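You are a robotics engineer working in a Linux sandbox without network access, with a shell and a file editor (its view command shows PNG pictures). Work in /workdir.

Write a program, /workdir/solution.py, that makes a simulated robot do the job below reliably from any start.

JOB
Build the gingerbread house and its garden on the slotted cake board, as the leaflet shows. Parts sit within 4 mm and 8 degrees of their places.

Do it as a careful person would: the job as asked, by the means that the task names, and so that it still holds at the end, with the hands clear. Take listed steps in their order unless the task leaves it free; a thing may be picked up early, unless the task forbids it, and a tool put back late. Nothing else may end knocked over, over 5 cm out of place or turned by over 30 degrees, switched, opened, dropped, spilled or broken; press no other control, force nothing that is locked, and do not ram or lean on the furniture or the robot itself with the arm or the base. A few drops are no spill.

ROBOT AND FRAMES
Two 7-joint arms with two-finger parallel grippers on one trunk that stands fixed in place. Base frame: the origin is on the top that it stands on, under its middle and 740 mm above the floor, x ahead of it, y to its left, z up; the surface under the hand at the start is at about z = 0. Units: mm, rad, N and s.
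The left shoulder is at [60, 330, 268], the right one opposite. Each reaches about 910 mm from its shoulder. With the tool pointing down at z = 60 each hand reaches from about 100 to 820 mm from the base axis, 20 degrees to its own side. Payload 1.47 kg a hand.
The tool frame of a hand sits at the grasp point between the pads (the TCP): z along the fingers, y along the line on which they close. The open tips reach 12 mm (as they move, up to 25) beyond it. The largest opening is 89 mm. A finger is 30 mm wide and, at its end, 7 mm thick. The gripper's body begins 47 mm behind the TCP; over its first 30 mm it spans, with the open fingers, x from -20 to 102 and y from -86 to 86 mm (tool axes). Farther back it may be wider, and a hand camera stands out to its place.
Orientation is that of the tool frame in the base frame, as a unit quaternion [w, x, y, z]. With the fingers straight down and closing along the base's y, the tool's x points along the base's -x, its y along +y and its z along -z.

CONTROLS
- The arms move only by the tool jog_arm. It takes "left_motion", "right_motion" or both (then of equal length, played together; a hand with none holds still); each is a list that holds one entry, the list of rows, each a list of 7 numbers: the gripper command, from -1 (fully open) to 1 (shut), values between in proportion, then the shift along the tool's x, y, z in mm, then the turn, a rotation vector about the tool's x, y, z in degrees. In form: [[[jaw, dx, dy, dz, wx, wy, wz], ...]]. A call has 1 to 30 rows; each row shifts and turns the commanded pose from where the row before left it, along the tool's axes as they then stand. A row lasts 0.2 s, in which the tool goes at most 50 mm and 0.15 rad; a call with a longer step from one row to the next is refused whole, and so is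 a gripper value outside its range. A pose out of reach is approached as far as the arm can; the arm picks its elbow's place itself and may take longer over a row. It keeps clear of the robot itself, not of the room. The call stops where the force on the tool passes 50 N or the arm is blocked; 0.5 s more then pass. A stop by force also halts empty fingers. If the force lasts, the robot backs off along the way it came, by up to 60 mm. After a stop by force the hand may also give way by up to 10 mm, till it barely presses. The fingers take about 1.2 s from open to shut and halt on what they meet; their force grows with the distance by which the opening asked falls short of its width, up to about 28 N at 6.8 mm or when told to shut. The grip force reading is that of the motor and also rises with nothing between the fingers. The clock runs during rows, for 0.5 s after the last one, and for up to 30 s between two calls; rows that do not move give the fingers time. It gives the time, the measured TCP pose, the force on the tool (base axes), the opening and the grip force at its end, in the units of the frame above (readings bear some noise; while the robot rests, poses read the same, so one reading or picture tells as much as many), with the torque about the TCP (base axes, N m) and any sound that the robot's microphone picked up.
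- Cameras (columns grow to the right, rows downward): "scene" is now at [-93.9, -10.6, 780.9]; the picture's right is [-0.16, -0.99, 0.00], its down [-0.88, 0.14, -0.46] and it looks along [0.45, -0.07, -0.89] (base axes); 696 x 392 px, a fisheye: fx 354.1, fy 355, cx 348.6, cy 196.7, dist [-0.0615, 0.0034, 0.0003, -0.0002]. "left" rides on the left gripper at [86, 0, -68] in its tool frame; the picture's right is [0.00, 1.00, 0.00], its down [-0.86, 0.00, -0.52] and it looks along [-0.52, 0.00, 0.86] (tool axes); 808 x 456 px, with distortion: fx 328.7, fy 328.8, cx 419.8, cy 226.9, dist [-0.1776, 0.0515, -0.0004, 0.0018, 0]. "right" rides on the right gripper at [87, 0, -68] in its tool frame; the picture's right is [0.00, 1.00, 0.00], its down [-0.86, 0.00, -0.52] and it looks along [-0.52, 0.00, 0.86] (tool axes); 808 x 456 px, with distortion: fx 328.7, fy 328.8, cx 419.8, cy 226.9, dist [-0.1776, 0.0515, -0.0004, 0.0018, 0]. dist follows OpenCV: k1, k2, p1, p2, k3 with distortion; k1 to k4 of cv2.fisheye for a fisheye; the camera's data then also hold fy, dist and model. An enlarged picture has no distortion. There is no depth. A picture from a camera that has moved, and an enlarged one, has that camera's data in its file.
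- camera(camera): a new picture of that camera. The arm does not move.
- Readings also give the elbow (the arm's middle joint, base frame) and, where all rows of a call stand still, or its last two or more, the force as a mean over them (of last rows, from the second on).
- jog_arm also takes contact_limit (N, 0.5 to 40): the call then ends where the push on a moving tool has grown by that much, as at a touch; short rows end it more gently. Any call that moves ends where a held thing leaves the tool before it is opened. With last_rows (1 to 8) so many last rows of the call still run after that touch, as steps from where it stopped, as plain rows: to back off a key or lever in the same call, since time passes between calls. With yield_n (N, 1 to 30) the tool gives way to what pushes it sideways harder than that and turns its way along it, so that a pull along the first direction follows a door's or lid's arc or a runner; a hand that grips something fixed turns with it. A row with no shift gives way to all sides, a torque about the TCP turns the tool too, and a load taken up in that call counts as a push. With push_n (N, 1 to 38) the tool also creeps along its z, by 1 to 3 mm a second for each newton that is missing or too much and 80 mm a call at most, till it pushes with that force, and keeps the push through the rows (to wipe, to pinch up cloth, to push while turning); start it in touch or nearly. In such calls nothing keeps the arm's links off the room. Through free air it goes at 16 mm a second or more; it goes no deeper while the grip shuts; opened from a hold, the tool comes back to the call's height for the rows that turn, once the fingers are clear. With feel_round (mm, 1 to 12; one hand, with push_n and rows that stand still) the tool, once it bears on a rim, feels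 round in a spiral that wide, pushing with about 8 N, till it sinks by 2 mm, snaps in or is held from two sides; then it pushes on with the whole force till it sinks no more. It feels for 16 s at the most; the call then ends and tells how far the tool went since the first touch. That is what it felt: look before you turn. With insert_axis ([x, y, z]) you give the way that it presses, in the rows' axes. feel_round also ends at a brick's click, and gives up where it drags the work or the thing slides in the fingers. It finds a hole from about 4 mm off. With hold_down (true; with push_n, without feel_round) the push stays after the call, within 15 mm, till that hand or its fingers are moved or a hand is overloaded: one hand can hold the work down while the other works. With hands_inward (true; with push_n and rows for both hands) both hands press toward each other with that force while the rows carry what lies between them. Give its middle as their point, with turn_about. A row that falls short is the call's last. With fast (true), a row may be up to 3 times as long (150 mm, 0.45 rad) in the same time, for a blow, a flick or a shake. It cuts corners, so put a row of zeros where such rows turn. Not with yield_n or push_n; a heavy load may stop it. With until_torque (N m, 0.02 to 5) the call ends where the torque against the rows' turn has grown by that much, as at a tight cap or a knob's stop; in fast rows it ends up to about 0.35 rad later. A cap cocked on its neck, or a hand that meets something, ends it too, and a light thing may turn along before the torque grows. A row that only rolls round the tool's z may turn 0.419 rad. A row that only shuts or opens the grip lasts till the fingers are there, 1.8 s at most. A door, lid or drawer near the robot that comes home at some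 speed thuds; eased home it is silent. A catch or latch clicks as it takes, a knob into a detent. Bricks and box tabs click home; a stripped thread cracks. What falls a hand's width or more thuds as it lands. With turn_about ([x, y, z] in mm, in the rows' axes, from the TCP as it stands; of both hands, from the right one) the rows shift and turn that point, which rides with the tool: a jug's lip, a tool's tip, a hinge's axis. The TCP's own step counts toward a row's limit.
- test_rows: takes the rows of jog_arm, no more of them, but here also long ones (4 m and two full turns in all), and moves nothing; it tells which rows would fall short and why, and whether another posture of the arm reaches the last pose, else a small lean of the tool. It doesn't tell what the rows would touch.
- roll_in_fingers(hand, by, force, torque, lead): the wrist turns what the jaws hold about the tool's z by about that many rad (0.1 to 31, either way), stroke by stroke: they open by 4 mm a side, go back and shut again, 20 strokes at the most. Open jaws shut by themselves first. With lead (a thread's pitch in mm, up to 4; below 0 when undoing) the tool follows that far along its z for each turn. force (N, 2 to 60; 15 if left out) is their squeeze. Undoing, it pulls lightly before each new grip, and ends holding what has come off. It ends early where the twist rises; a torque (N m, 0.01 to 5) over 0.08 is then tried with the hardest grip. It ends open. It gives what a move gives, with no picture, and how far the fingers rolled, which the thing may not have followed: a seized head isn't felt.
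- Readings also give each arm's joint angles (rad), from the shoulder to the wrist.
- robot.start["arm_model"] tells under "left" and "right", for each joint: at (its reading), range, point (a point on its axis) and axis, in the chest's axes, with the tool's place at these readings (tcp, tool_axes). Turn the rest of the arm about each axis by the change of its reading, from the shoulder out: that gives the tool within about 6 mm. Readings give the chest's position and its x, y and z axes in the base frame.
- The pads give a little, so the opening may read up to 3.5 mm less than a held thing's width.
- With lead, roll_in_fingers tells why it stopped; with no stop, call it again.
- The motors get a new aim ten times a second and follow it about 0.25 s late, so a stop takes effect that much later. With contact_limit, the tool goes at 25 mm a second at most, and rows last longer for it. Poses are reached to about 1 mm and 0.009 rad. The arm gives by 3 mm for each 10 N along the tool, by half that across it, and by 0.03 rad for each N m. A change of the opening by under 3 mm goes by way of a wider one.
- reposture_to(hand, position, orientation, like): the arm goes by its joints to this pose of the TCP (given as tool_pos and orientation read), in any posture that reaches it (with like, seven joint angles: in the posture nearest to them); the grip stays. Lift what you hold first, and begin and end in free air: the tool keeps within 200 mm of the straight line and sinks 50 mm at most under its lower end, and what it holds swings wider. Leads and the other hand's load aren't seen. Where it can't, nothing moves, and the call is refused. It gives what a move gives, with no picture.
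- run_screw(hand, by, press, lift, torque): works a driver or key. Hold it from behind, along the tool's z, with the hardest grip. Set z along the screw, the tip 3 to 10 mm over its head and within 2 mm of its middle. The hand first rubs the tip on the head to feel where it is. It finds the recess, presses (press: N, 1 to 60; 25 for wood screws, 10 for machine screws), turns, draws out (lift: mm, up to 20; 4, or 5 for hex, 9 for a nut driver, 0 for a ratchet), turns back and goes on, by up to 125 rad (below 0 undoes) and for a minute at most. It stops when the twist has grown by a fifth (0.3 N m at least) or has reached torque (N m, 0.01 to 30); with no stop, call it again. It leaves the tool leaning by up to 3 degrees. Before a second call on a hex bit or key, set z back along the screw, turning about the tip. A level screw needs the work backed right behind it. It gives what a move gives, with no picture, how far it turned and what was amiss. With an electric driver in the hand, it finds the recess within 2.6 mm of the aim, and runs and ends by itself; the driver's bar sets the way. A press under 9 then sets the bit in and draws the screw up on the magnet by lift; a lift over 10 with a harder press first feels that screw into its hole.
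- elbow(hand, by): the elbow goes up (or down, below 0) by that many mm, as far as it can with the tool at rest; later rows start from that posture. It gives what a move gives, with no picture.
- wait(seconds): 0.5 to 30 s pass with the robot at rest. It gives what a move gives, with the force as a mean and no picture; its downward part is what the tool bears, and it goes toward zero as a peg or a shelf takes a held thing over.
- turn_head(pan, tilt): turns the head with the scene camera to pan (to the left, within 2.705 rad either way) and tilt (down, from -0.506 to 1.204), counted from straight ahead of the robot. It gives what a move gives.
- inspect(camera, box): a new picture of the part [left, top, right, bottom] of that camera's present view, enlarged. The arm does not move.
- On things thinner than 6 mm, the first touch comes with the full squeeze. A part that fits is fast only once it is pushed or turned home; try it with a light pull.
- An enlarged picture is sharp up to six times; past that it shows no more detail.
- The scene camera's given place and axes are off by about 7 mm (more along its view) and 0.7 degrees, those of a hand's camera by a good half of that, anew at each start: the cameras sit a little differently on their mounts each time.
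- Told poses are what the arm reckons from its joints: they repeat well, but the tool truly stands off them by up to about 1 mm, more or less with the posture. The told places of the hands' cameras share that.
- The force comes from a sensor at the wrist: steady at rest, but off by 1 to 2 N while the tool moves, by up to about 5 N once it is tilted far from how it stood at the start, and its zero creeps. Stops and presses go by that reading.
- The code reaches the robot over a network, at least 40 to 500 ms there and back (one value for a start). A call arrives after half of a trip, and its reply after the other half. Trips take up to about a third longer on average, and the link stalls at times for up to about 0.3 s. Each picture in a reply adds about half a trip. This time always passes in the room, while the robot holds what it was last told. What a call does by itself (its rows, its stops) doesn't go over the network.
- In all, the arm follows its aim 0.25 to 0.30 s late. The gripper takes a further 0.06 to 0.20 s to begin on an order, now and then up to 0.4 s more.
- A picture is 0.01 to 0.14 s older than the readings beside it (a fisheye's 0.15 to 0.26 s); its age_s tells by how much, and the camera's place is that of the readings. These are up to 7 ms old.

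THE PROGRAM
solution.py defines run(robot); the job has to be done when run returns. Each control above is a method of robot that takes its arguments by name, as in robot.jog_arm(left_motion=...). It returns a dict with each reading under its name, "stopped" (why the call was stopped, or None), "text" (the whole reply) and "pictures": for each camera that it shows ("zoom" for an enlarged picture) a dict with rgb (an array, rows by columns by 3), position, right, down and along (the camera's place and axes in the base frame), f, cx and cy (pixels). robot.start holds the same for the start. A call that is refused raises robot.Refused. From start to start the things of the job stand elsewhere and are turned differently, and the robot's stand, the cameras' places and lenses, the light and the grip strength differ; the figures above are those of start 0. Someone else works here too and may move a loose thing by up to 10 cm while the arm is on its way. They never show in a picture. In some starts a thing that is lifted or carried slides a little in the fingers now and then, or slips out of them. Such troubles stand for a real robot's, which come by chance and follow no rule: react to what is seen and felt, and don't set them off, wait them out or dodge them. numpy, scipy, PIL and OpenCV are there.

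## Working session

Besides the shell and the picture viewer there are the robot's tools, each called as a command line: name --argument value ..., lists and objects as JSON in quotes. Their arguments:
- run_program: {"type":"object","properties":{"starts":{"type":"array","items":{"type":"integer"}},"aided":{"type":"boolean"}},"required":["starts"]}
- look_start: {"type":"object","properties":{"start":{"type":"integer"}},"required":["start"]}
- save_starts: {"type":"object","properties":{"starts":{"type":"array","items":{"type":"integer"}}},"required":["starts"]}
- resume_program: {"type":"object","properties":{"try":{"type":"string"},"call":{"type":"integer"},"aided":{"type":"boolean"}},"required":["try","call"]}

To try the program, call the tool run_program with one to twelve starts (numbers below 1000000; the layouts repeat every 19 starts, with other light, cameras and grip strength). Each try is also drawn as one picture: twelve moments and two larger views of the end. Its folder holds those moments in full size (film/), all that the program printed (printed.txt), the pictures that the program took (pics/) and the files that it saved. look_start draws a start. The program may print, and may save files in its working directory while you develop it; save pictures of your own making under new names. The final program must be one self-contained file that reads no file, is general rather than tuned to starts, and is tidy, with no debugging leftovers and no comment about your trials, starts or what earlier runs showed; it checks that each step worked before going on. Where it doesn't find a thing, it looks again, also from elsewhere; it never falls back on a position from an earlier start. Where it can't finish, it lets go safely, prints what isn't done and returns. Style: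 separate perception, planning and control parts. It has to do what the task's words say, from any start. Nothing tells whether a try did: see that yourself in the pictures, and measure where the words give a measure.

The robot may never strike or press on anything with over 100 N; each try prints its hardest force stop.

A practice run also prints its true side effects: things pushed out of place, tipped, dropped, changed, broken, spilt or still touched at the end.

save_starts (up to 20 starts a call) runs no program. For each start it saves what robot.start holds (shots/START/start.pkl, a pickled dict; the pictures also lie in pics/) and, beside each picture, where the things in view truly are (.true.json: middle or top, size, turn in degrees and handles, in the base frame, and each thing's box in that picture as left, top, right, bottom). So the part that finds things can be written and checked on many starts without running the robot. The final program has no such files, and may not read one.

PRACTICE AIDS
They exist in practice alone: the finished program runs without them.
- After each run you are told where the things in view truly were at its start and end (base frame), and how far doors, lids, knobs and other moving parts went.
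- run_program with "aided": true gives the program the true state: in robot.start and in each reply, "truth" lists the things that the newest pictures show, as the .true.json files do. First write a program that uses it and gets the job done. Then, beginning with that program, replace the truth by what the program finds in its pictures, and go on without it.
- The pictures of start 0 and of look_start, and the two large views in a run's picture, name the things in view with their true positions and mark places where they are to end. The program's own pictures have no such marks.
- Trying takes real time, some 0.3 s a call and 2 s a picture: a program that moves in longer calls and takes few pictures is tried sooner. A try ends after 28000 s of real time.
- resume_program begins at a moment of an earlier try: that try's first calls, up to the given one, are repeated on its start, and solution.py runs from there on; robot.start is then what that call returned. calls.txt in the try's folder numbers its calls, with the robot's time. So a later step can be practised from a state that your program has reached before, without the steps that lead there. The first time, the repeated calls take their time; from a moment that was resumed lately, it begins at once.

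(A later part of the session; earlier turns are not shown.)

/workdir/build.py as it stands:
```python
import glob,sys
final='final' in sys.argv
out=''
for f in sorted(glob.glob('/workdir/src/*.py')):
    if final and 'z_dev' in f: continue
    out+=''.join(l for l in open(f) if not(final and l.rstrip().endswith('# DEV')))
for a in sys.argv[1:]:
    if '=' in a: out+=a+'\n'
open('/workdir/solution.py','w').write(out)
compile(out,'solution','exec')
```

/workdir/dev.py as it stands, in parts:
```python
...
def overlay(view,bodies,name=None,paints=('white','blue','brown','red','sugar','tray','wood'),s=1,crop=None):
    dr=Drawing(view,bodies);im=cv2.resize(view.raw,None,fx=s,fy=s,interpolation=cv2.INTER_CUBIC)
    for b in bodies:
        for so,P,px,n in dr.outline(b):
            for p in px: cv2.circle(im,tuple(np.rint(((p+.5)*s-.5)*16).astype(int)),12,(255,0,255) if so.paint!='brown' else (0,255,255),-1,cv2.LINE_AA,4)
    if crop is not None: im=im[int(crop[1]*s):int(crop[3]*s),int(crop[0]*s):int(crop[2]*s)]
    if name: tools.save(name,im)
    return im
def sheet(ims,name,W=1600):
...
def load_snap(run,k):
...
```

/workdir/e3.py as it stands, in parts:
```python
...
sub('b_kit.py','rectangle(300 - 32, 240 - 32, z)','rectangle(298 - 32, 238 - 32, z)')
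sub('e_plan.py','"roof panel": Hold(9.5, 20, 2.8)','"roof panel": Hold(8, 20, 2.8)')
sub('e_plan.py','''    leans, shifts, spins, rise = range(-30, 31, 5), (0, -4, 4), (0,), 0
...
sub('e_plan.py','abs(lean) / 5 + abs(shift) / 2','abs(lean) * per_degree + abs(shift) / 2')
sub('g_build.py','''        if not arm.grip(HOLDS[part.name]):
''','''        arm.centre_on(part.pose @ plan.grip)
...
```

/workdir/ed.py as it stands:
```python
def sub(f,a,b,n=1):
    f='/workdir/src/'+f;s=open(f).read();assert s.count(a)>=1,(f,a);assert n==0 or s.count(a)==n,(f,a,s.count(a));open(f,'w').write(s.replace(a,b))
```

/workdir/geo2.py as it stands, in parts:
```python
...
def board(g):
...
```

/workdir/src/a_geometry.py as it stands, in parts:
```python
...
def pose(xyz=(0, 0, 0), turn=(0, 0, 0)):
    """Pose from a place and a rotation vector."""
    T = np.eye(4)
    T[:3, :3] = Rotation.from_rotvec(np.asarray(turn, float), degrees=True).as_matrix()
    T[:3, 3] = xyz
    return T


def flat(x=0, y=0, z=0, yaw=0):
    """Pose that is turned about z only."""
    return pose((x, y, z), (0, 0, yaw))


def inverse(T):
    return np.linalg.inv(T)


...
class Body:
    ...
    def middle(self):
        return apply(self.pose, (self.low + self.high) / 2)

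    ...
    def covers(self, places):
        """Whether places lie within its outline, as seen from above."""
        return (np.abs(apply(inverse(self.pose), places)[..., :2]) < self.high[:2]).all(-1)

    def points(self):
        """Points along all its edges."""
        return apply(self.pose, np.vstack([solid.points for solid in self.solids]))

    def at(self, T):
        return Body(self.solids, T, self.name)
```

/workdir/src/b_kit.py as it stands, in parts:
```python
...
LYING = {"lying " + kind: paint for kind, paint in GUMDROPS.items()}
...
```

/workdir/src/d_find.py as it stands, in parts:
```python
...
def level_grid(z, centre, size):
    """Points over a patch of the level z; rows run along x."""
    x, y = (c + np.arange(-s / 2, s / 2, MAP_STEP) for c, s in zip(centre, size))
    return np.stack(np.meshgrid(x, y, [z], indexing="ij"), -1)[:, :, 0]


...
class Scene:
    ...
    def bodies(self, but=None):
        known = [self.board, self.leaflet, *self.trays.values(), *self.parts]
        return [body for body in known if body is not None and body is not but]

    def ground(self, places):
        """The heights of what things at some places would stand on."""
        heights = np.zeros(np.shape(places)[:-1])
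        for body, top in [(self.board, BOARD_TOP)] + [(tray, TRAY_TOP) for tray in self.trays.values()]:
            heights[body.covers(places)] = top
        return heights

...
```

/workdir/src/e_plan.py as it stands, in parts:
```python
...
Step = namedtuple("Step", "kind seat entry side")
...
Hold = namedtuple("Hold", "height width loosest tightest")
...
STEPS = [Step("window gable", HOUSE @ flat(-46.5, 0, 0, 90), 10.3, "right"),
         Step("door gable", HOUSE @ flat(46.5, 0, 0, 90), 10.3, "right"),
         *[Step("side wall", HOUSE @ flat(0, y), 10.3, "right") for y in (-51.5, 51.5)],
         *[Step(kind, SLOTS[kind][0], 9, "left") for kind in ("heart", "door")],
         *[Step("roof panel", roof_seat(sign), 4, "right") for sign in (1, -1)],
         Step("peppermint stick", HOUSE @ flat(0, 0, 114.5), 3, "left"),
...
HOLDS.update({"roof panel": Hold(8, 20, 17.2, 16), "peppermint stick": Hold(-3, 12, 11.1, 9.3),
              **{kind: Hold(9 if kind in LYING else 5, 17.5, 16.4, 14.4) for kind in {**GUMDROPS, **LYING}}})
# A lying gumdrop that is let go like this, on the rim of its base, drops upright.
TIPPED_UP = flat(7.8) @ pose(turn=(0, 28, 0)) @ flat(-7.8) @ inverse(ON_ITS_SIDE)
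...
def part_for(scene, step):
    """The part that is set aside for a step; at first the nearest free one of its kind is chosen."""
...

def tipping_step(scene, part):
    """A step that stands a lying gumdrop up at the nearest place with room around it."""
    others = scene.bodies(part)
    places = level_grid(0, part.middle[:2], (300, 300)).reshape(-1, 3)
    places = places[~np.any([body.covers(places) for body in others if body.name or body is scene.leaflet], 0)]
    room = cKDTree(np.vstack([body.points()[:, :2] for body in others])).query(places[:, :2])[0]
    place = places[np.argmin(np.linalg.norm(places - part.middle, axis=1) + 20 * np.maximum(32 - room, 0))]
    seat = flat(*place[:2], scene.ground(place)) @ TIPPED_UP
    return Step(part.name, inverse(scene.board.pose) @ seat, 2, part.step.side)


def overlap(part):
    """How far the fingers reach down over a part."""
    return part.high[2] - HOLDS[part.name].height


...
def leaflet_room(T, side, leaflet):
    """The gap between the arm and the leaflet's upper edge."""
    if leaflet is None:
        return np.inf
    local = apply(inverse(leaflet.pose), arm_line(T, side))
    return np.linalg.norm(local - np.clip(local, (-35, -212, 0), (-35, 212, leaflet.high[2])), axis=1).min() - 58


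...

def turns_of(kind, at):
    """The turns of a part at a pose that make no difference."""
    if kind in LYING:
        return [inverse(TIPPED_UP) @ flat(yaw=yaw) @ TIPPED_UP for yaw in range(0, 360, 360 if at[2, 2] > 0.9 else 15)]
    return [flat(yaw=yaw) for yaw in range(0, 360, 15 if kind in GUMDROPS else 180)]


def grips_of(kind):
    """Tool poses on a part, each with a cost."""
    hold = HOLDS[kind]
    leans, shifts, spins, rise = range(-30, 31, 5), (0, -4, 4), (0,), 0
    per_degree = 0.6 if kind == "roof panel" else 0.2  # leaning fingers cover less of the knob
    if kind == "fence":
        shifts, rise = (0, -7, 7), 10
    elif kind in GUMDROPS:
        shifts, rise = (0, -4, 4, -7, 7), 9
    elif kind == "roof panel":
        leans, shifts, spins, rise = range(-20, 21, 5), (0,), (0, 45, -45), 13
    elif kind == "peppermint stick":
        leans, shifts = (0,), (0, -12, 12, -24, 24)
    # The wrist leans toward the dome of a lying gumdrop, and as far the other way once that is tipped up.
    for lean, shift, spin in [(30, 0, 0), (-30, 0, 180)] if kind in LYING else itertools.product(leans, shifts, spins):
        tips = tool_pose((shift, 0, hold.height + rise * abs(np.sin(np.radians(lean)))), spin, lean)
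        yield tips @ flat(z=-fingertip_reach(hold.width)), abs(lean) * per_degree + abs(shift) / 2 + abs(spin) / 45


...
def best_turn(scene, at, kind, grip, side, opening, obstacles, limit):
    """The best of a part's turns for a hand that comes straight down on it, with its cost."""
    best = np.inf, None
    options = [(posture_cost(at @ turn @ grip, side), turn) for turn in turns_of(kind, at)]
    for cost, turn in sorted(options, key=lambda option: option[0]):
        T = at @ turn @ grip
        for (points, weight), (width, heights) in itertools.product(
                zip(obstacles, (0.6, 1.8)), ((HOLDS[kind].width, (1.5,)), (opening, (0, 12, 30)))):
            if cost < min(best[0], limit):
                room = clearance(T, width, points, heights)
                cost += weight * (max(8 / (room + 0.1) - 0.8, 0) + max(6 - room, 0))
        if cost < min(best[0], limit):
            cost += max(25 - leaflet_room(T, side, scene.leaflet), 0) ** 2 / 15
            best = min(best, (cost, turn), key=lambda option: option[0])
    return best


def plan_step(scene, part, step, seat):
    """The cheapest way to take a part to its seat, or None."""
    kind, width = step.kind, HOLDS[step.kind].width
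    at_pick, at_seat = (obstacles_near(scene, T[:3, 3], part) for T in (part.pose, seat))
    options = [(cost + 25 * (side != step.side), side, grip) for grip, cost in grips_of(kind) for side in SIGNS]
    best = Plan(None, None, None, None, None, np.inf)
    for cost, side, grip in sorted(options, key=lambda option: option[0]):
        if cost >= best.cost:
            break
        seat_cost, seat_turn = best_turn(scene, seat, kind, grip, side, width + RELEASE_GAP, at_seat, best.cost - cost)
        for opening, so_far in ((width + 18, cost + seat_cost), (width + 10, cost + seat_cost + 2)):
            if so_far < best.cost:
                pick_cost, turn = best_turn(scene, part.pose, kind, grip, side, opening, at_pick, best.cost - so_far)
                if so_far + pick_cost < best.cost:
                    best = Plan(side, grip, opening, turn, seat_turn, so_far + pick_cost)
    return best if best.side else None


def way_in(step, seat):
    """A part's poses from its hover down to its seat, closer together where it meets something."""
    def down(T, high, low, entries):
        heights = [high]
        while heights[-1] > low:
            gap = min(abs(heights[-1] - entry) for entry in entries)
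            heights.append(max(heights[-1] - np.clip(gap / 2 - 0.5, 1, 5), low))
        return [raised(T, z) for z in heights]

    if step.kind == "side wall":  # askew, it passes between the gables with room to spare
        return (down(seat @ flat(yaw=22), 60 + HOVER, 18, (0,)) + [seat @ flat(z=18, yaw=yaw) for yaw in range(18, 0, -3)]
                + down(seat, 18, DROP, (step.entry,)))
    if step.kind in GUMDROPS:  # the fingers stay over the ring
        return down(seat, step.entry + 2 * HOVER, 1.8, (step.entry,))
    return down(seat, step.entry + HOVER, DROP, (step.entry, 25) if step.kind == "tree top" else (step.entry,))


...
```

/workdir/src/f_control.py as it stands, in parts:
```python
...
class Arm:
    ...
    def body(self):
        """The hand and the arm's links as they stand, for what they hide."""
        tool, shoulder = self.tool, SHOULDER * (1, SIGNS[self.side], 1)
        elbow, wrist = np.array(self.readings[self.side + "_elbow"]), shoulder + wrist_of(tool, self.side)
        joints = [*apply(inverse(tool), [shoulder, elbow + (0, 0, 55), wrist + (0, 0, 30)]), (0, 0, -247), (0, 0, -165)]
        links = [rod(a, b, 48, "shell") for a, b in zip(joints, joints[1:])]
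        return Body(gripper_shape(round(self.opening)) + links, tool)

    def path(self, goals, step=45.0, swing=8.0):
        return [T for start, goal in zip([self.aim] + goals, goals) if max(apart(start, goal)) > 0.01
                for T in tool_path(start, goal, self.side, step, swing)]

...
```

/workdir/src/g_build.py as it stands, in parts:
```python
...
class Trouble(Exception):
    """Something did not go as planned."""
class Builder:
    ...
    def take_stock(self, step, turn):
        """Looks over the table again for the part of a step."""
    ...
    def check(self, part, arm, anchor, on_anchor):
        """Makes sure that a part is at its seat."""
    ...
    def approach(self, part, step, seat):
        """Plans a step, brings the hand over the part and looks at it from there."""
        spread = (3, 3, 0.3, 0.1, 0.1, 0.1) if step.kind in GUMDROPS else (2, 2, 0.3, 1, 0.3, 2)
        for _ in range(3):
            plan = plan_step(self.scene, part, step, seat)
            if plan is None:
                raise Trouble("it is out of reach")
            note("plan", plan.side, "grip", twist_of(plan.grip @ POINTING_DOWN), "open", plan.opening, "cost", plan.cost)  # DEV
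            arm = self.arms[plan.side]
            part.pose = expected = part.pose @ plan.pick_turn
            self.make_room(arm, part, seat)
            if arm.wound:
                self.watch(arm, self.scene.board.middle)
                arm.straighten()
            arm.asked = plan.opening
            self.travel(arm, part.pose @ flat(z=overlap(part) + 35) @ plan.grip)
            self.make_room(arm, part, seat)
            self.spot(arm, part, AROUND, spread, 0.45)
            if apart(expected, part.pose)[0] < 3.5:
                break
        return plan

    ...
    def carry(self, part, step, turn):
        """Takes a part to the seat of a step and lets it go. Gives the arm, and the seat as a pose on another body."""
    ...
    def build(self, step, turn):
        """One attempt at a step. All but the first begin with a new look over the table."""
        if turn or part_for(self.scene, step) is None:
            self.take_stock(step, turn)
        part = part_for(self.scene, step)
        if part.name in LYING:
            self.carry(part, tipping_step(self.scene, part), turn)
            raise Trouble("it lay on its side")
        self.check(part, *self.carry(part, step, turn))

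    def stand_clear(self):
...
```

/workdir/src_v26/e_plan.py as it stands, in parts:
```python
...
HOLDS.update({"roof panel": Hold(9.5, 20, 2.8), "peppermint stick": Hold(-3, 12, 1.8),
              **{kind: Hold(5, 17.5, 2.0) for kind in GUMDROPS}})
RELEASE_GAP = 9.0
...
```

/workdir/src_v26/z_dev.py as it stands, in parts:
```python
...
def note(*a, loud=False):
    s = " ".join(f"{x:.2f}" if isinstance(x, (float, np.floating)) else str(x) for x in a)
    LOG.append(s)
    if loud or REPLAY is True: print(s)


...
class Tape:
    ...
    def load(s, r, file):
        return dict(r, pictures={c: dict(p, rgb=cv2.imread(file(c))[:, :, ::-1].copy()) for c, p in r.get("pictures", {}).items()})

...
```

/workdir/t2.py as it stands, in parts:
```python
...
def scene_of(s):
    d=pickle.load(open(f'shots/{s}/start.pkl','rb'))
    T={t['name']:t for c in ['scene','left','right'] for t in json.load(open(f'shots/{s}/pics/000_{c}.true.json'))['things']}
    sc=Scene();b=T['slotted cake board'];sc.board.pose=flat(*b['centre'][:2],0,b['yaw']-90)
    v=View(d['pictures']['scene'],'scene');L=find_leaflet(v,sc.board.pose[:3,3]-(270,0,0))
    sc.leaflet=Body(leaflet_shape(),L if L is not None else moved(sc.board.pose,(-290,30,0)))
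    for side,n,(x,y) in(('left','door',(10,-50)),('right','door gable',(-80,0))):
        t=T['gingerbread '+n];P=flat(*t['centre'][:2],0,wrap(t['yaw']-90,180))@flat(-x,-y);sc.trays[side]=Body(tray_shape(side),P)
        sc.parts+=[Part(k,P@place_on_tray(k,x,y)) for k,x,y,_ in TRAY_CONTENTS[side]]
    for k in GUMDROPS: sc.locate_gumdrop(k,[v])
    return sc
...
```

```bash
cd /workdir && sed -n '1,/=====/p' runs/039_start231/log.txt | cut -c1-170; awk -v pat="purple" '/^=====/{on=($0~pat)} on' runs/039_start231/log.txt | grep -v "^fits\|^aside\|guess" | cut -c1-190 | head -90
```

```text
leaflet (array([224.,  40.]), np.float64(-1.5000000000000002))
travel right [ 536.   -195.67  251.77] -270.00 miss [0.3  0.27 0.13] 0.33 stretch 461.61 elbow [121.0, -317.9, 558.9] [ 0.28  0.04 -0.1 ] None
travel left [549.43 -38.21 157.  ] 95.00 miss [ 0.27 -0.29 -0.1 ] 0.17 stretch 544.15 elbow [196.0, 192.2, 494.0] [ 0.88  0.54 -0.31] None
travel left [536.   197.67 251.77] 270.00 miss [-0.3   0.43 -0.37] 0.25 stretch 461.37 elbow [119.0, 312.9, 559.0] [ 0.88  0.04 -0.72] None
travel right [549.43  40.21 157.  ] -95.00 miss [-0.53  0.49  0.2 ] 0.27 stretch 545.29 elbow [230.1, -236.9, 493.9] [0.43 0.54 0.26] None
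travel right [ 585.9  -219.    328.05] -180.00 miss [-0.4   0.3  -0.25] 0.27 stretch 471.16 elbow [95.0, -322.0, 564.0] [ 0.26 -0.06 -0.02] None
travel left [585.9  221.   328.05] 180.00 miss [-0.5   0.2  -0.05] 0.27 stretch 470.76 elbow [98.0, 338.0, 562.9] [ 1.05 -0.09 -0.79] None
board [549.41  -6.02] 0.86 [0.88 0.93 0.94 0.98 0.83 0.81 0.94 0.91 0.95]
mounts [ 6.35  1.14 -4.26  0.73 -0.01 -0.22] [-0.55 -1.74 -5.01 -0.07 -0.16 -0.04] [ 2.43 -1.83  5.94 -0.1  -0.16 -0.28] [0.99 1.   1.  ] [1.02 1.   0.99] [0.97 1.   1.01
leaflet (array([231.41,  32.98]), np.float64(-1.5000000000000002))
settle [565.42 305.38] -0.05 0.81 from [0. 0.]
settle [ 565.8  -284.79] 0.09 0.90 from [0. 0.]
gumdrop red gumdrop [727. 510.] 0.98 2.00
  standing 0.96 [(0.93, 48), (0.33, 0), (0.92, 46)]
sized red gumdrop [726.03 510.26   9.98] [0. 0. 1.] [12, 13, 14]
gumdrop green gumdrop [727.  78.] 1.35 3.00
  standing 0.97 [(0.92, 47), (0.92, 46), (0.91, 40)]
sized green gumdrop [726.58  77.85  10.04] [0. 0. 1.] [15, 16, 17]
gumdrop yellow gumdrop [586. 291.] 1.30 3.00
  standing 0.96 [(0.92, 46), (0.9, 35), (0.87, 24)]
sized yellow gumdrop [582.99 292.02  14.21] [-0.  0.  1.] [18, 19, 20]
gumdrop purple gumdrop [388. 189.] 1.28 3.00
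  standing 0.43 [(0.46, 46), (0.22, 48), (0.61, 45)]
  other 0.54 [-0.33  0.09  0.94] [ 0.3  -0.75  0.97]
  other 0.69 [ 1.   -0.01  0.01] [ 1.14 -0.25 -1.82]
  other 0.66 [0.99 0.05 0.09] [ 1.09 -0.1  -1.75]
  other 0.30 [-0.05  0.97 -0.22] [ 1.22  1.34 -3.59]
  other 0.97 [-1.    0.02 -0.04] [-1.77 -0.22 -1.8 ]
sized purple gumdrop [384.31 187.55   8.58] [-1.    0.02 -0.04] [21, 22, 23]
===== window gable 33.60
===== purple gumdrop 865.00
plan right grip [12.29  0.   30.29  0.   30.    0.  ] open 35.50 cost 603.62
travel left [396.21 384.22 301.77] 270.00 miss [-0.81  0.08  0.03] 0.46 stretch 393.68 elbow [-25.8, 372.2, 550.1] [ 0.22 -0.48 -0.44] None
travel right [375.02 187.78  73.85] -181.40 miss [-2.02 -2.48 -1.45] 0.50 stretch 480.02 elbow [154.8, -156.2, 490.9] [1.04 0.55 0.12] None
pre#95 [-0.36 -0.41  0.03  0.    0.01  0.2 ] agree [(0.93, 50)] 
down STOPPED [-1.99 -1.73 14.48] [ 0.1 -0.1  0. ]
RETRY the fingers met something
travel right [ 599.31 -226.02  328.05] -180.00 miss [-4.01  1.02  3.85] 0.68 stretch 480.55 elbow [101.9, -322.9, 563.1] [ 0.43 -0.04 -0.21] None
travel left [599.31 213.98 328.05] 180.00 miss [ 1.29  0.42 -0.95] 0.43 stretch 482.91 elbow [110.8, 318.0, 560.9] [ 0.54  0.   -0.3 ] None
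settle [567.81 304.59] 0.09 0.87 from [565.25 305.13]
settle [ 567.3  -286.19] 0.18 0.77 from [ 565.87 -285.39]
gumdrop purple gumdrop [388. 186.] 1.21 3.00
  standing 0.48 [(0.5, 46), (0.22, 48), (0.69, 46)]
  other 0.49 [-0.2   0.07  0.98] [0.58 0.02 1.7 ]
  other 0.67 [ 1.   -0.03 -0.01] [ 1.06 -0.34 -1.92]
  other 0.67 [0.99 0.06 0.11] [ 1.   -0.15 -1.82]
  other 0.31 [-0.05  0.98 -0.2 ] [ 0.55  1.3  -4.17]
  other 0.97 [-1.    0.02 -0.03] [-1.89 -0.3  -1.83]
sized purple gumdrop [384.18 187.46   8.56] [-1.    0.02 -0.03] [239, 240, 241]
plan right grip [12.29  0.   30.29  0.   30.    0.  ] open 35.50 cost 604.14
travel left [396.08 384.13 301.77] 270.00 miss [ 0.22 -0.73  0.93] 0.25 stretch 393.57 elbow [-23.9, 369.9, 551.0] [ 0.21 -0.47 -0.42] None
travel right [374.89 187.68  73.85] -181.36 miss [ 0.41  0.42 -0.85] 0.51 stretch 479.80 elbow [155.9, -154.9, 488.9] [1.03 0.56 0.13] None
pre#98 [-0.3  -0.56  0.02  0.02  0.    0.26] agree [(0.93, 51)] 
down STOPPED [ 0.7  -0.99 12.08] [ 0.2 -0.1  0.3]
RETRY the fingers met something
travel right [ 529.31 -306.02  328.05] -180.00 miss [-0.11  1.32  1.15] 0.49 stretch 415.81 elbow [31.1, -376.1, 560.9] [ 0.57 -0.33 -0.45] None
travel left [529.31 293.98 328.05] 180.00 miss [ 0.69 -0.58 -0.15] 0.15 stretch 416.54 elbow [33.9, 367.1, 562.0] [ 0.52 -0.3  -0.38] None
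settle [567.03 304.9 ] 0.13 0.97 from [567.81 304.59]
settle [ 566.36 -285.31] 0.19 0.83 from [ 567.3  -286.19]
gumdrop purple gumdrop [385. 186.] 1.29 3.00
  standing 0.36 [(0.48, 46), (0.22, 48), (0.37, 43)]
  other 0.39 [-0.1  -0.03  0.99] [-0.27  0.49  1.56]
  other 0.66 [ 1.   -0.03  0.07] [ 0.63 -0.68 -1.66]
  other 0.64 [ 0.99  0.14 -0.02] [ 0.43 -0.43 -1.67]
  other 0.30 [ 0.01  0.99 -0.13] [ 1.2   1.27 -3.37]
  other 0.97 [-1.    0.04 -0.05] [-2.11 -0.55 -1.73]
sized purple gumdrop [384.16 187.58   8.63] [-1.    0.04 -0.05] [249, 250, 251]
plan right grip [12.29  0.   30.29  0.   30.    0.  ] open 35.50 cost 603.79
travel left [396.06 384.25 301.77] 270.00 miss [-0.56 -0.35  0.23] 0.29 stretch 393.58 elbow [-25.1, 370.0, 550.8] [ 0.21 -0.47 -0.42] None
travel right [374.88 187.96  73.85] -182.37 miss [-0.58  0.14 -0.55] 0.59 stretch 482.03 elbow [158.0, -156.0, 488.0] [1.02 0.56 0.15] None
pre#101 [-0.49 -0.53  0.02  0.02  0.    0.72] agree [(0.93, 51)] 
down STOPPED [0.52 0.57 9.98] [ 0.2 -0.2  0.4]
RETRY the fingers met something
travel right [ 629.31 -176.02  328.05] -180.00 miss [-1.71  0.12  2.25] 0.39 stretch 516.03 elbow [142.0, -303.0, 553.0] [ 0.35  0.12 -0.06] None
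travel left [629.31 163.98 328.05] 180.00 miss [-0.11 -0.18 -0.15] 0.31 stretch 519.27 elbow [147.1, 293.0, 550.0] [ 0.53  0.15 -0.23] None
settle [567.88 303.77] 0.10 0.83 from [567.03 304.9 ]
settle [ 566.74 -285.32] -0.02 0.67 from [ 566.36 -285.31]
gumdrop purple gumdrop [388. 186.] 1.22 3.00
  standing 0.50 [(0.52, 46), (0.19, 48), (0.77, 46)]
  other 0.56 [-0.22 -0.1   0.97] [-0.85 -0.64 -0.83]
  other 0.68 [ 1.    0.01 -0.05] [ 1.18  0.03 -1.93]
  other 0.68 [0.99 0.09 0.05] [ 1.11  0.24 -1.86]
  other 0.40 [0.25 0.96 0.13] [ 2.34 -0.8  -1.75]
  other 0.97 [-1.    0.03 -0.03] [-1.83  0.   -1.75]
sized purple gumdrop [384.41 187.61   8.5 ] [-1.    0.03 -0.03] [259, 260, 261]
plan right grip [12.29  0.   30.29  0.   30.    0.  ] open 35.50 cost 603.22
travel left [396.3  384.28 301.77] 270.00 miss [ 0.7  -0.48  0.63] 0.34 stretch 393.76 elbow [-23.1, 368.9, 550.8] [ 0.2  -0.47 -0.42] None
travel right [375.12 187.85  73.85] -181.45 miss [-0.12 -0.15 -0.85] 0.28 stretch 480.22 elbow [162.1, -157.1, 488.1] [0.99 0.56 0.18] None
pre#104 [-0.21 -0.57  0.03  0.02  0.    0.27] agree [(0.93, 52)] 
down STOPPED [0.76 0.14 8.58] [ 0.5 -0.3  0.6]
RETRY the fingers met something
travel right [ 599.31 -226.02  328.05] -180.00 miss [-1.91  0.12  1.15] 0.37 stretch 480.55 elbow [104.1, -321.0, 562.0] [ 0.36 -0.03 -0.15] None
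travel left [599.31 213.98 328.05] 180.00 miss [-0.01  0.62 -1.15] 0.43 stretch 482.91 elbow [111.0, 318.1, 561.1] [ 0.52 -0.   -0.28] None
settle [567.45 304.5 ] 0.05 0.90 from [567.88 303.77]
settle [ 567.03 -286.1 ] 0.19 0.72 from [ 566.74 -285.32]
gumdrop purple gumdrop [388. 186.] 1.26 3.00
  standing 0.47 [(0.5, 46), (0.22, 48), (0.65, 46)]
  other 0.51 [-0.31  0.07  0.95] [ 0.33 -0.49  1.19]
  other 0.68 [ 1.   -0.02  0.01] [ 1.05 -0.25 -1.75]
  other 0.67 [0.99 0.06 0.1 ] [ 1.   -0.08 -1.69]
  other 0.28 [-0.02  0.98 -0.17] [ 1.12  1.06 -3.4 ]
  other 0.97 [-1.    0.02 -0.03] [-1.89 -0.22 -1.7 ]
sized purple gumdrop [384.2  187.46   8.7 ] [-1.    0.02 -0.03] [269, 270, 271]
plan right grip [12.29  0.   30.29  0.   30.    0.  ] open 35.50 cost 604.06
travel left [396.1  384.13 301.77] 270.00 miss [ 0.1  -0.03  0.73] 0.18 stretch 393.58 elbow [-24.2, 368.0, 550.8] [ 0.19 -0.47 -0.41] None
travel right [374.91 187.68  73.85] -181.34 miss [-0.71 -0.48 -1.15] 0.38 stretch 479.76 elbow [162.1, -158.9, 489.0] [0.98 0.56 0.19] None
pre#107 [-0.41 -0.77  0.03  0.03  0.    0.21] agree [(0.93, 50)] 
down STOPPED [ 0.16 -0.71 10.08] [0.  0.  0.3]
travel right [ 549.41 -273.4   333.99] -270.00 miss [0.29 1.5  0.51] 0.33 stretch 513.45 elbow [123.1, -326.9, 558.7] [ 0.26  0.04 -0.26] None
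travel left [549.41 261.36 333.99] 270.00 miss [-0.01 -0.66  0.01] 0.25 stretch 513.26 elbow [123.0, 324.8, 559.0] [ 0.32  0.04 -0.29] None
cpu 101.51 calls 623 shots 275
```

```bash
cd /workdir && cat t6.py; python3 - <<'EOF'
import pickle
d=pickle.load(open('runs/039_start231/tape.pkl','rb'))
for i,(n,kw,r) in enumerate(d['tape']):
    if r.get('stopped'): print(i,n,r['stopped'],r['text'][:300].replace('\n',' | '))
EOF
python3 -c "
from dev import *
sc,vs,tag=load_snap('039_start231',0)
sheet([overlay(v,sc.bodies(),s=800/v.size[0]) for v in vs[:4]],'s',1610)"
```

```text
import pickle,sys,numpy as np
d=pickle.load(open('runs/'+sys.argv[1]+'/tape.pkl','rb'))
a,b=int(sys.argv[2]),int(sys.argv[3])
for i,(n,kw,r) in list(enumerate(d['tape']))[a:b]:
    s='left' if 'left_motion' in kw else 'right' if 'right_motion' in kw else None
    if s: last=s
    print(i,n,s or kw, r.get('time'), *( [len(kw[s+'_motion'][0]),r[s+'_tool_pos'],r[s+'_contact_force'],r[s+'_width'],r[s+'_grip_force']] if s else []),r.get('stopped') or '')
432 jog_arm stopped in row 15 (left hand): the force on the tool changed by as much as was asked; the commanded pose now lies on the row's line, as far along as the tool got time: 697.7 | left_tool_pos: [644.9, -92.1, 62.6] | left_orientation: [0.118, 0.701, -0.693, 0.123] | left_contact_force: [1.6, -1.2, 0.5] | left_moment: [0.14, 0.0, 0.01] | left_width: 7.2 | left_grip_force: 2.0 | left_joint angles: [0.363, 0.965, 0.309, 1.183, 0.052, 0.834, -1.072] | left_elbow: [306.1, 220.0, 39
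543 jog_arm stopped in row 2 (right hand): the force on the tool changed by as much as was asked; the commanded pose now lies on the row's line, as far along as the tool got time: 878.1 | left_tool_pos: [396.3, 383.9, 302.3] | left_orientation: [0.084, 0.701, 0.703, -0.087] | left_contact_force: [0.1, -0.8, 0.0] | left_moment: [0.12, 0.01, 0.01] | left_width: 88.3 | left_grip_force: 0.0 | left_joint angles: [0.218, -0.473, -0.433, 2.243, 0.047, 1.377, 1.396] | left_elbow: [-24.0, 371.1
561 jog_arm stopped in row 3 (right hand): the force on the tool changed by as much as was asked; the commanded pose now lies on the row's line, as far along as the tool got time: 906.8 | left_tool_pos: [396.4, 383.4, 302.4] | left_orientation: [0.083, 0.701, 0.703, -0.085] | left_contact_force: [0.1, -0.9, -0.1] | left_moment: [0.13, 0.02, 0.01] | left_width: 88.3 | left_grip_force: 0.1 | left_joint angles: [0.206, -0.471, -0.421, 2.244, 0.051, 1.377, 1.395] | left_elbow: [-23.9, 369.
579 jog_arm stopped in row 4 (right hand): the force on the tool changed by as much as was asked; the commanded pose now lies on the row's line, as far along as the tool got time: 935.1 | left_tool_pos: [395.7, 383.8, 302.0] | left_orientation: [0.084, 0.702, 0.702, -0.086] | left_contact_force: [0.2, -0.9, 0.0] | left_moment: [0.12, 0.03, 0.01] | left_width: 88.3 | left_grip_force: 0.1 | left_joint angles: [0.209, -0.471, -0.424, 2.244, 0.049, 1.377, 1.391] | left_elbow: [-24.1, 370.3
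597 jog_arm stopped in row 4 (right hand): the force on the tool changed by as much as was asked; the commanded pose now lies on the row's line, as far along as the tool got time: 964.4 | left_tool_pos: [396.9, 383.9, 302.4] | left_orientation: [0.084, 0.702, 0.702, -0.086] | left_contact_force: [0.0, -0.8, 0.0] | left_moment: [0.11, -0.01, 0.01] | left_width: 88.3 | left_grip_force: 0.1 | left_joint angles: [0.202, -0.466, -0.419, 2.241, 0.052, 1.377, 1.389] | left_elbow: [-23.1, 368.
615 jog_arm stopped in row 3 (right hand): the force on the tool changed by as much as was asked; the commanded pose now lies on the row's line, as far along as the tool got time: 994.1 | left_tool_pos: [396.2, 384.1, 302.5] | left_orientation: [0.085, 0.703, 0.701, -0.086] | left_contact_force: [0.2, -1.2, -0.1] | left_moment: [0.17, 0.05, 0.0] | left_width: 88.3 | left_grip_force: 0.0 | left_joint angles: [0.194, -0.469, -0.414, 2.244, 0.056, 1.375, 1.381] | left_elbow: [-24.2, 368.0
```

View /workdir/v/s.png

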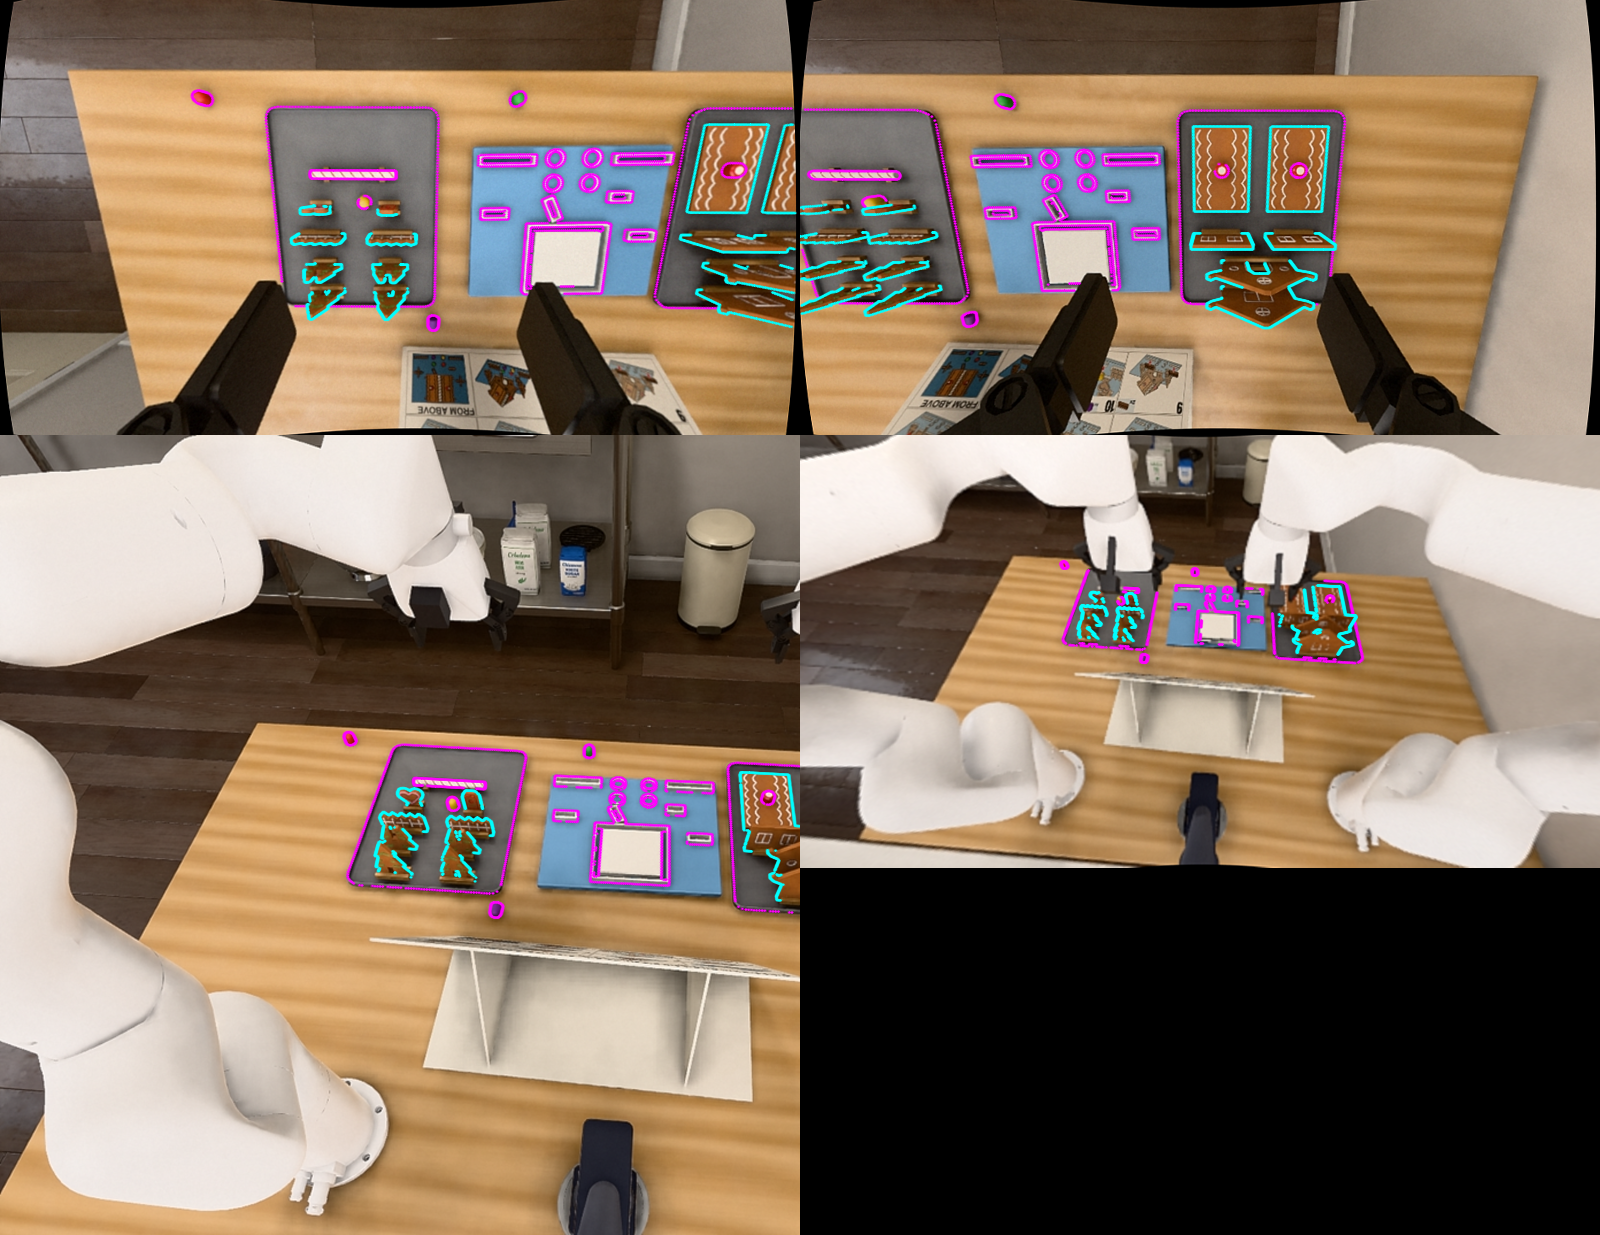

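```bash
cd /workdir && cat > /tmp/e2.py <<'EOF'
import sys; sys.path.insert(0,'/workdir')
from ed import sub
s=open('/workdir/src/e_plan.py').read()
a=s.index('def tipping_step'); b=s.index('def overlap(part)')
s=s[:a]+s[b:]
open('/workdir/src/e_plan.py','w').write(s)
sub('e_plan.py','Hold(9 if kind in LYING else 5, 17.5','Hold(5, 17.5')
sub('e_plan.py','''def turns_of(kind, at):
    """The turns of a part at a pose that make no difference."""
    if kind in LYING:
        return [inverse(TIPPED_UP) @ flat(yaw=yaw) @ TIPPED_UP for yaw in range(0, 360, 360 if at[2, 2] > 0.9 else 15)]
''','''def tipped(kind, at):
    return kind in LYING and at[2, 2] < 0.9


def turns_of(kind, at):
    """The turns of a part at a pose that make no difference."""
    if kind in LYING:
        return [inverse(TIPPED_UP) @ flat(yaw=yaw) @ TIPPED_UP for yaw in range(0, 360, 15 if tipped(kind, at) else 360)]
''')
sub('e_plan.py','''def grips_of(kind):
    """Tool poses on a part, each with a cost."""''','''def grips_of(kind, seat):
    """Tool poses on a part that is bound for a seat, each with a cost."""''')
sub('e_plan.py','''    elif kind == "roof panel":
        leans,''','''    elif kind in LYING:
        shifts, spins, rise = (0,), (0, 180), 9
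    elif kind == "roof panel":
        leans,''')
sub('e_plan.py','''    # The wrist leans toward the dome of a lying gumdrop, and as far the other way once that is tipped up.
    for lean, shift, spin in [(30, 0, 0), (-30, 0, 180)] if kind in LYING else itertools.product(leans, shifts, spins):
''','''    options = itertools.product(leans, shifts, spins)
    if tipped(kind, seat):  # the wrist leans toward the dome, and about as far the other way at the seat
        options = (30, 0, 0), (-30, 0, 180)
    for lean, shift, spin in options:
''')
sub('e_plan.py','in grips_of(kind) for','in grips_of(kind, seat) for')
sub('e_plan.py','''            cost += max(25 - leaflet_room(T, side, scene.leaflet), 0) ** 2 / 15
''','''            room = leaflet_room(T, side, scene.leaflet)
            cost += max(25 - room, 0) ** 2 / 15 if room > -15 else np.inf
''')
sub('e_plan.py','''def way_in(step, seat):''','''def free_place(scene, part):
    """The nearest pose on level ground that has room around it."""
    others = scene.bodies(part)
    places = level_grid(0, part.middle[:2], (300, 300)).reshape(-1, 3)
    places = places[~np.any([body.covers(places) for body in others if body.name or body is scene.leaflet], 0)]
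    room = cKDTree(np.vstack([body.points()[:, :2] for body in others])).query(places[:, :2])[0]
    place = places[np.argmin(np.linalg.norm(places - part.middle, axis=1) + 20 * np.maximum(36 - room, 0))]
    return flat(*place[:2], scene.ground(place))


def righting_step(scene, part):
    """A step that tips a lying gumdrop up at a free place, or lays it there so that there is room to do so."""
    def step_to(seat):
        return Step(part.name, inverse(scene.board.pose) @ seat, 2, part.step.side)

    place, home, costs = free_place(scene, part), part.pose, []
    starts = [place @ flat(yaw=yaw) for yaw in range(0, 360, 45)]
    for part.pose in starts + [home]:
        plan = plan_step(scene, part, step_to(place @ TIPPED_UP), place @ TIPPED_UP)
        costs.append(plan.cost if plan else np.inf)
    note("righting", place[:3, 3], np.array(costs))  # DEV
    return step_to(place @ TIPPED_UP if costs[-1] < min(costs) + 30 else starts[np.argmin(costs)])


def way_in(step, seat):''')
sub('g_build.py','''        part = part_for(self.scene, step)
        if part.name in LYING:
            self.carry(part, tipping_step(self.scene, part), turn)
            raise Trouble("it lay on its side")
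        self.check(part, *self.carry(part, step, turn))
''','''        for _ in range(3):
            part = part_for(self.scene, step)
            if part.name not in LYING:
                return self.check(part, *self.carry(part, step, turn))
            self.carry(part, righting_step(self.scene, part), turn)
            self.take_stock(step, turn)
        raise Trouble("it lies on its side")
''')
EOF
python3 /tmp/e2.py && sed -i 's/sc.locate_gumdrop(k,\[v\])/sc.locate_gumdrop(k,[v],lambda *a:[])/' t2.py && python3 - <<'EOF'
from dev import *
import time
sc,vs,tag=load_snap('039_start231',94)
print(tag,[ (p.name,p.middle) for p in sc.parts if 'gum' in p.name])
REPLAY=True
import dev; dev.REPLAY=True
p=part_for(sc,STEPS[-1]);t=time.time()
st=righting_step(sc,p);print(time.time()-t)
seat=sc.board.pose@st.seat;print(seat)
pl=plan_step(sc,p,st,seat);print(pl)
EOF
```

```text
placed yellow gumdrop [('red gumdrop', array([612.58, -31.56,  22.08])), ('green gumdrop', array([611.39,  20.93,  22.07])), ('yellow gumdrop', array([647.28, -31.05,  22.16])), ('lying purple gumdrop', array([384.41, 187.55,   8.64]))]
righting [381.41 187.55   0.  ] [10.62  7.28  8.69   inf   inf   inf  7.34 13.02   inf]
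0.2968099117279053
[[  0.71  -0.71   0.   381.41]
 [  0.71   0.71   0.   187.55]
 [  0.     0.     1.     0.  ]
 [  0.     0.     0.     1.  ]]
Plan(side='left', grip=array([[-1.  ,  0.  ,  0.  , -0.  ],
       [ 0.  ,  1.  ,  0.  ,  0.  ],
       [-0.  ,  0.  , -1.  , 29.59],
       [ 0.  ,  0.  ,  0.  ,  1.  ]]), opening=35.5, pick_turn=array([[ 1.,  0., -0., -0.],
       [ 0.,  1.,  0.,  0.],
       [ 0.,  0.,  1.,  0.],
       [ 0.,  0.,  0.,  1.]]), seat_turn=array([[ 1.,  0., -0., -0.],
       [ 0.,  1.,  0.,  0.],
       [ 0.,  0.,  1.,  0.],
       [ 0.,  0.,  0.,  1.]]), cost=np.float64(1.2832039406691766))
```

```bash
cd /workdir && python3 -c "
import pickle
d=pickle.load(open('runs/039_start231/tape.pkl','rb'));print(d['snaps'][94]['calls'])"; sed -n '535,542p' runs/039_start231/calls.txt | cut -c1-150; python3 t6.py 039_start231 533 541; python3 t2.py 0 & python3 t2.py 1; wait
```

```text
539
535 865.0 s jog_arm
536 865.3 s camera
537 865.9 s inspect
538 866.5 s inspect
539 871.2 s jog_arm
540 875.1 s jog_arm
541 875.5 s camera
542 876.8 s jog_arm
533 inspect {'camera': 'right', 'box': [294, 143, 546, 284]} None 
534 jog_arm left 863.3 1 [641.1, -32.1, 44.0] [0.1, -0.7, -0.1] 26.9 0.0 
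535 jog_arm left 865.0 3 [642.0, -32.0, 94.7] [0.0, -0.5, -0.1] 26.9 0.0 
536 camera {'camera': 'left'} None 
537 inspect {'camera': 'scene', 'box': [320, 99, 433, 163]} None 
538 inspect {'camera': 'right', 'box': [295, 142, 545, 284]} None 
539 jog_arm left 871.2 13 [395.4, 384.3, 301.8] [-0.2, -0.5, -0.1] 88.3 0.1 
540 jog_arm right 875.1 15 [373.0, 185.3, 72.4] [0.0, -0.1, -0.3] 35.3 0.1 Traceback (most recent call last):
  File "/workdir/t2.py", line 17, in <module>
    sc=scene_of(s);o=f'{s} ';t0=time.time()
  File "/workdir/t2.py", line 12, in scene_of
    for k in GUMDROPS: sc.locate_gumdrop(k,[v],lambda *a:[])
                       ~~~~~~~~~~~~~~~~~^^^^^^^^^^^^^^^^^^^^
  File "/workdir/src/d_find.py", line 242, in locate_gumdrop
    self.size_up(part, close_views(part.middle, 200))
    ~~~~~~~~~~~~^^^^^^^^^^^^^^^^^^^^^^^^^^^^^^^^^^^^^
  File "/workdir/src/d_find.py", line 253, in size_up
    best = self.refit(part, views, (2, 2, 0.4, 0.1, 0.1, 0.1), reaches[1:], slack=0.5) + margin
           ~~~~~~~~~~^^^^^^^^^^^^^^^^^^^^^^^^^^^^^^^^^^^^^^^^^^^^^^^^^^^^^^^^^^^^^^^^^
  File "/workdir/src/d_find.py", line 287, in refit
    edges = fit(place, [*spread] + [slack] * 2 * len(views) * (slack > 0), loose, [part], self.bodies(), reaches)
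  File "/workdir/src/c_edges.py", line 273, in fit
    x = adjust(place, spread, edges, x, 2 * reach)
  File "/workdir/src/c_edges.py", line 252, in adjust
    now = misses(z)
  File "/workdir/src/c_edges.py", line 249, in misses
    return np.concatenate([e.misses() for e in edges])
           ~~~~~~~~~~~~~~^^^^^^^^^^^^^^^^^^^^^^^^^^^^^
ValueError: need at least one array to concatenate
Traceback (most recent call last):
  File "/workdir/t2.py", line 17, in <module>
    sc=scene_of(s);o=f'{s} ';t0=time.time()
  File "/workdir/t2.py", line 12, in scene_of
    for k in GUMDROPS: sc.locate_gumdrop(k,[v],lambda *a:[])
                       ~~~~~~~~~~~~~~~~~^^^^^^^^^^^^^^^^^^^^
  File "/workdir/src/d_find.py", line 242, in locate_gumdrop
    self.size_up(part, close_views(part.middle, 200))
    ~~~~~~~~~~~~^^^^^^^^^^^^^^^^^^^^^^^^^^^^^^^^^^^^^
  File "/workdir/src/d_find.py", line 253, in size_up
    best = self.refit(part, views, (2, 2, 0.4, 0.1, 0.1, 0.1), reaches[1:], slack=0.5) + margin
           ~~~~~~~~~~^^^^^^^^^^^^^^^^^^^^^^^^^^^^^^^^^^^^^^^^^^^^^^^^^^^^^^^^^^^^^^^^^
  File "/workdir/src/d_find.py", line 287, in refit
    edges = fit(place, [*spread] + [slack] * 2 * len(views) * (slack > 0), loose, [part], self.bodies(), reaches)
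  File "/workdir/src/c_edges.py", line 273, in fit
    x = adjust(place, spread, edges, x, 2 * reach)
  File "/workdir/src/c_edges.py", line 252, in adjust
    now = misses(z)
  File "/workdir/src/c_edges.py", line 249, in misses
    return np.concatenate([e.misses() for e in edges])
           ~~~~~~~~~~~~~~^^^^^^^^^^^^^^^^^^^^^^^^^^^^^
ValueError: need at least one array to concatenate
```

```bash
cd /workdir && sed -i 's/    for k in GUMDROPS: sc.locate/    sc.size_up=lambda *a:0\n    for k in GUMDROPS: sc.locate/' t2.py && (python3 t2.py 0 & python3 t2.py 1; wait); python3 build.py 'RESUME=("/workdir/runs/039_start231",538)'
```

```text
1  - - 2s
3  2s
5  - 2s
7  - - 1s
9  2s
11  |yellow r l5 c31 r588 L89 s6.2 p100.0 2s
13  2s
15  2s
17  2s
0  2s
2  - 2s
4  - 1s
6  3s
8  2s
10  |tree t l l5 c8 r614 L82 s4.3 p66.9 |green  l l25 c20 r608 L81 s3.6 p100.0 2s
12  2s
14  |red gu l l0 c15 r632 L27 s7.1 p44.7 2s
16  2s
18  2s
```

resume_program --try "039_start231" --call 538 --aided true

```text
start 231: the program ran to its end; ended at 1086 s after 117 calls; force stops 0; side effects: none; picture: runs/040_start231/film.png
truly, at the start (base frame, mm): slotted cake board middle [549.0, -7.0, 12.0], turned 91.0 degrees; gingerbread door gable middle [485.0, -285.0, 56.0], turned 90.0 degrees; gingerbread window gable middle [440.0, -285.0, 56.0], turned 90.0 degrees; gingerbread side wall middle [530.0, -341.0, 34.0], turned 90.0 degrees; gingerbread roof panel middle [631.0, -341.0, 15.0], turned 90.0 degrees; gingerbread tree foot middle [485.0, 255.0, 35.0], turned 90.0 degrees; gingerbread tree top middle [440.0, 255.0, 43.0], turned 90.0 degrees; gingerbread fence middle [530.0, 251.0, 23.0], turned 90.0 degrees; gingerbread side wall middle [530.0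, -229.0, 34.0], turned 90.0 degrees; gingerbread roof panel middle [631.0, -229.0, 15.0], turned 90.0 degrees; gingerbread tree foot middle [485.0, 355.0, 35.0], turned 90.0 degrees; gingerbread tree top middle [440.0, 355.0, 43.0], turned 90.0 degrees; gingerbread fence middle [530.0, 359.0, 23.0], turned 90.0 degrees; gingerbread door middle [575.0, 255.0, 28.0], turned 90.0 degrees; gingerbread heart middle [575.0, 355.0, 27.0], turned 90.0 degrees; peppermint stick middle [623.0, 305.0, 17.0], turned 0.0 degrees
truly, at the end (base frame, mm): slotted cake board middle [549.0, -7.0, 12.0], turned 91.0 degrees; gingerbread door gable middle [546.0, -6.0, 64.0], turned 91.0 degrees; gingerbread window gable middle [452.0, -8.0, 64.0], turned 91.0 degrees; gingerbread roof panel middle [499.0, -47.0, 101.0], turned 91.0 degrees; gingerbread tree foot middle [535.0, -114.0, 43.0], turned 91.0 degrees; gingerbread tree top middle [536.0, -114.0, 63.0], turned -180.0 degrees; gingerbread fence middle [647.0, -100.0, 31.0], turned 91.0 degrees; gingerbread side wall middle [499.0, -59.0, 42.0], turned 1.0 degrees; gingerbread roof panel middle [497.0, 33.0, 101.0], turned 91.0 degrees; gingerbread tree foot middle [567.0, 101.0, 43.0], turned -89.0 degrees; gingerbread tree top middle [568.0, 101.0, 63.0], turned 0.0 degrees; gingerbread fence middle [644.0, 88.0, 31.0], turned -89.0 degrees; gingerbread door middle [575.0, 19.0, 36.0], turned -154.0 degrees; gingerbread heart middle [593.0, -76.0, 35.0], turned -89.0 degrees; peppermint stick middle [498.0, -7.0, 126.0], turned -89.0 degrees; red gumdrop middle [612.0, -32.0, 22.0], turned 5.0 degrees
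RETRY it is not where it was
RETRY it did not come along
The house and its garden are built.
```

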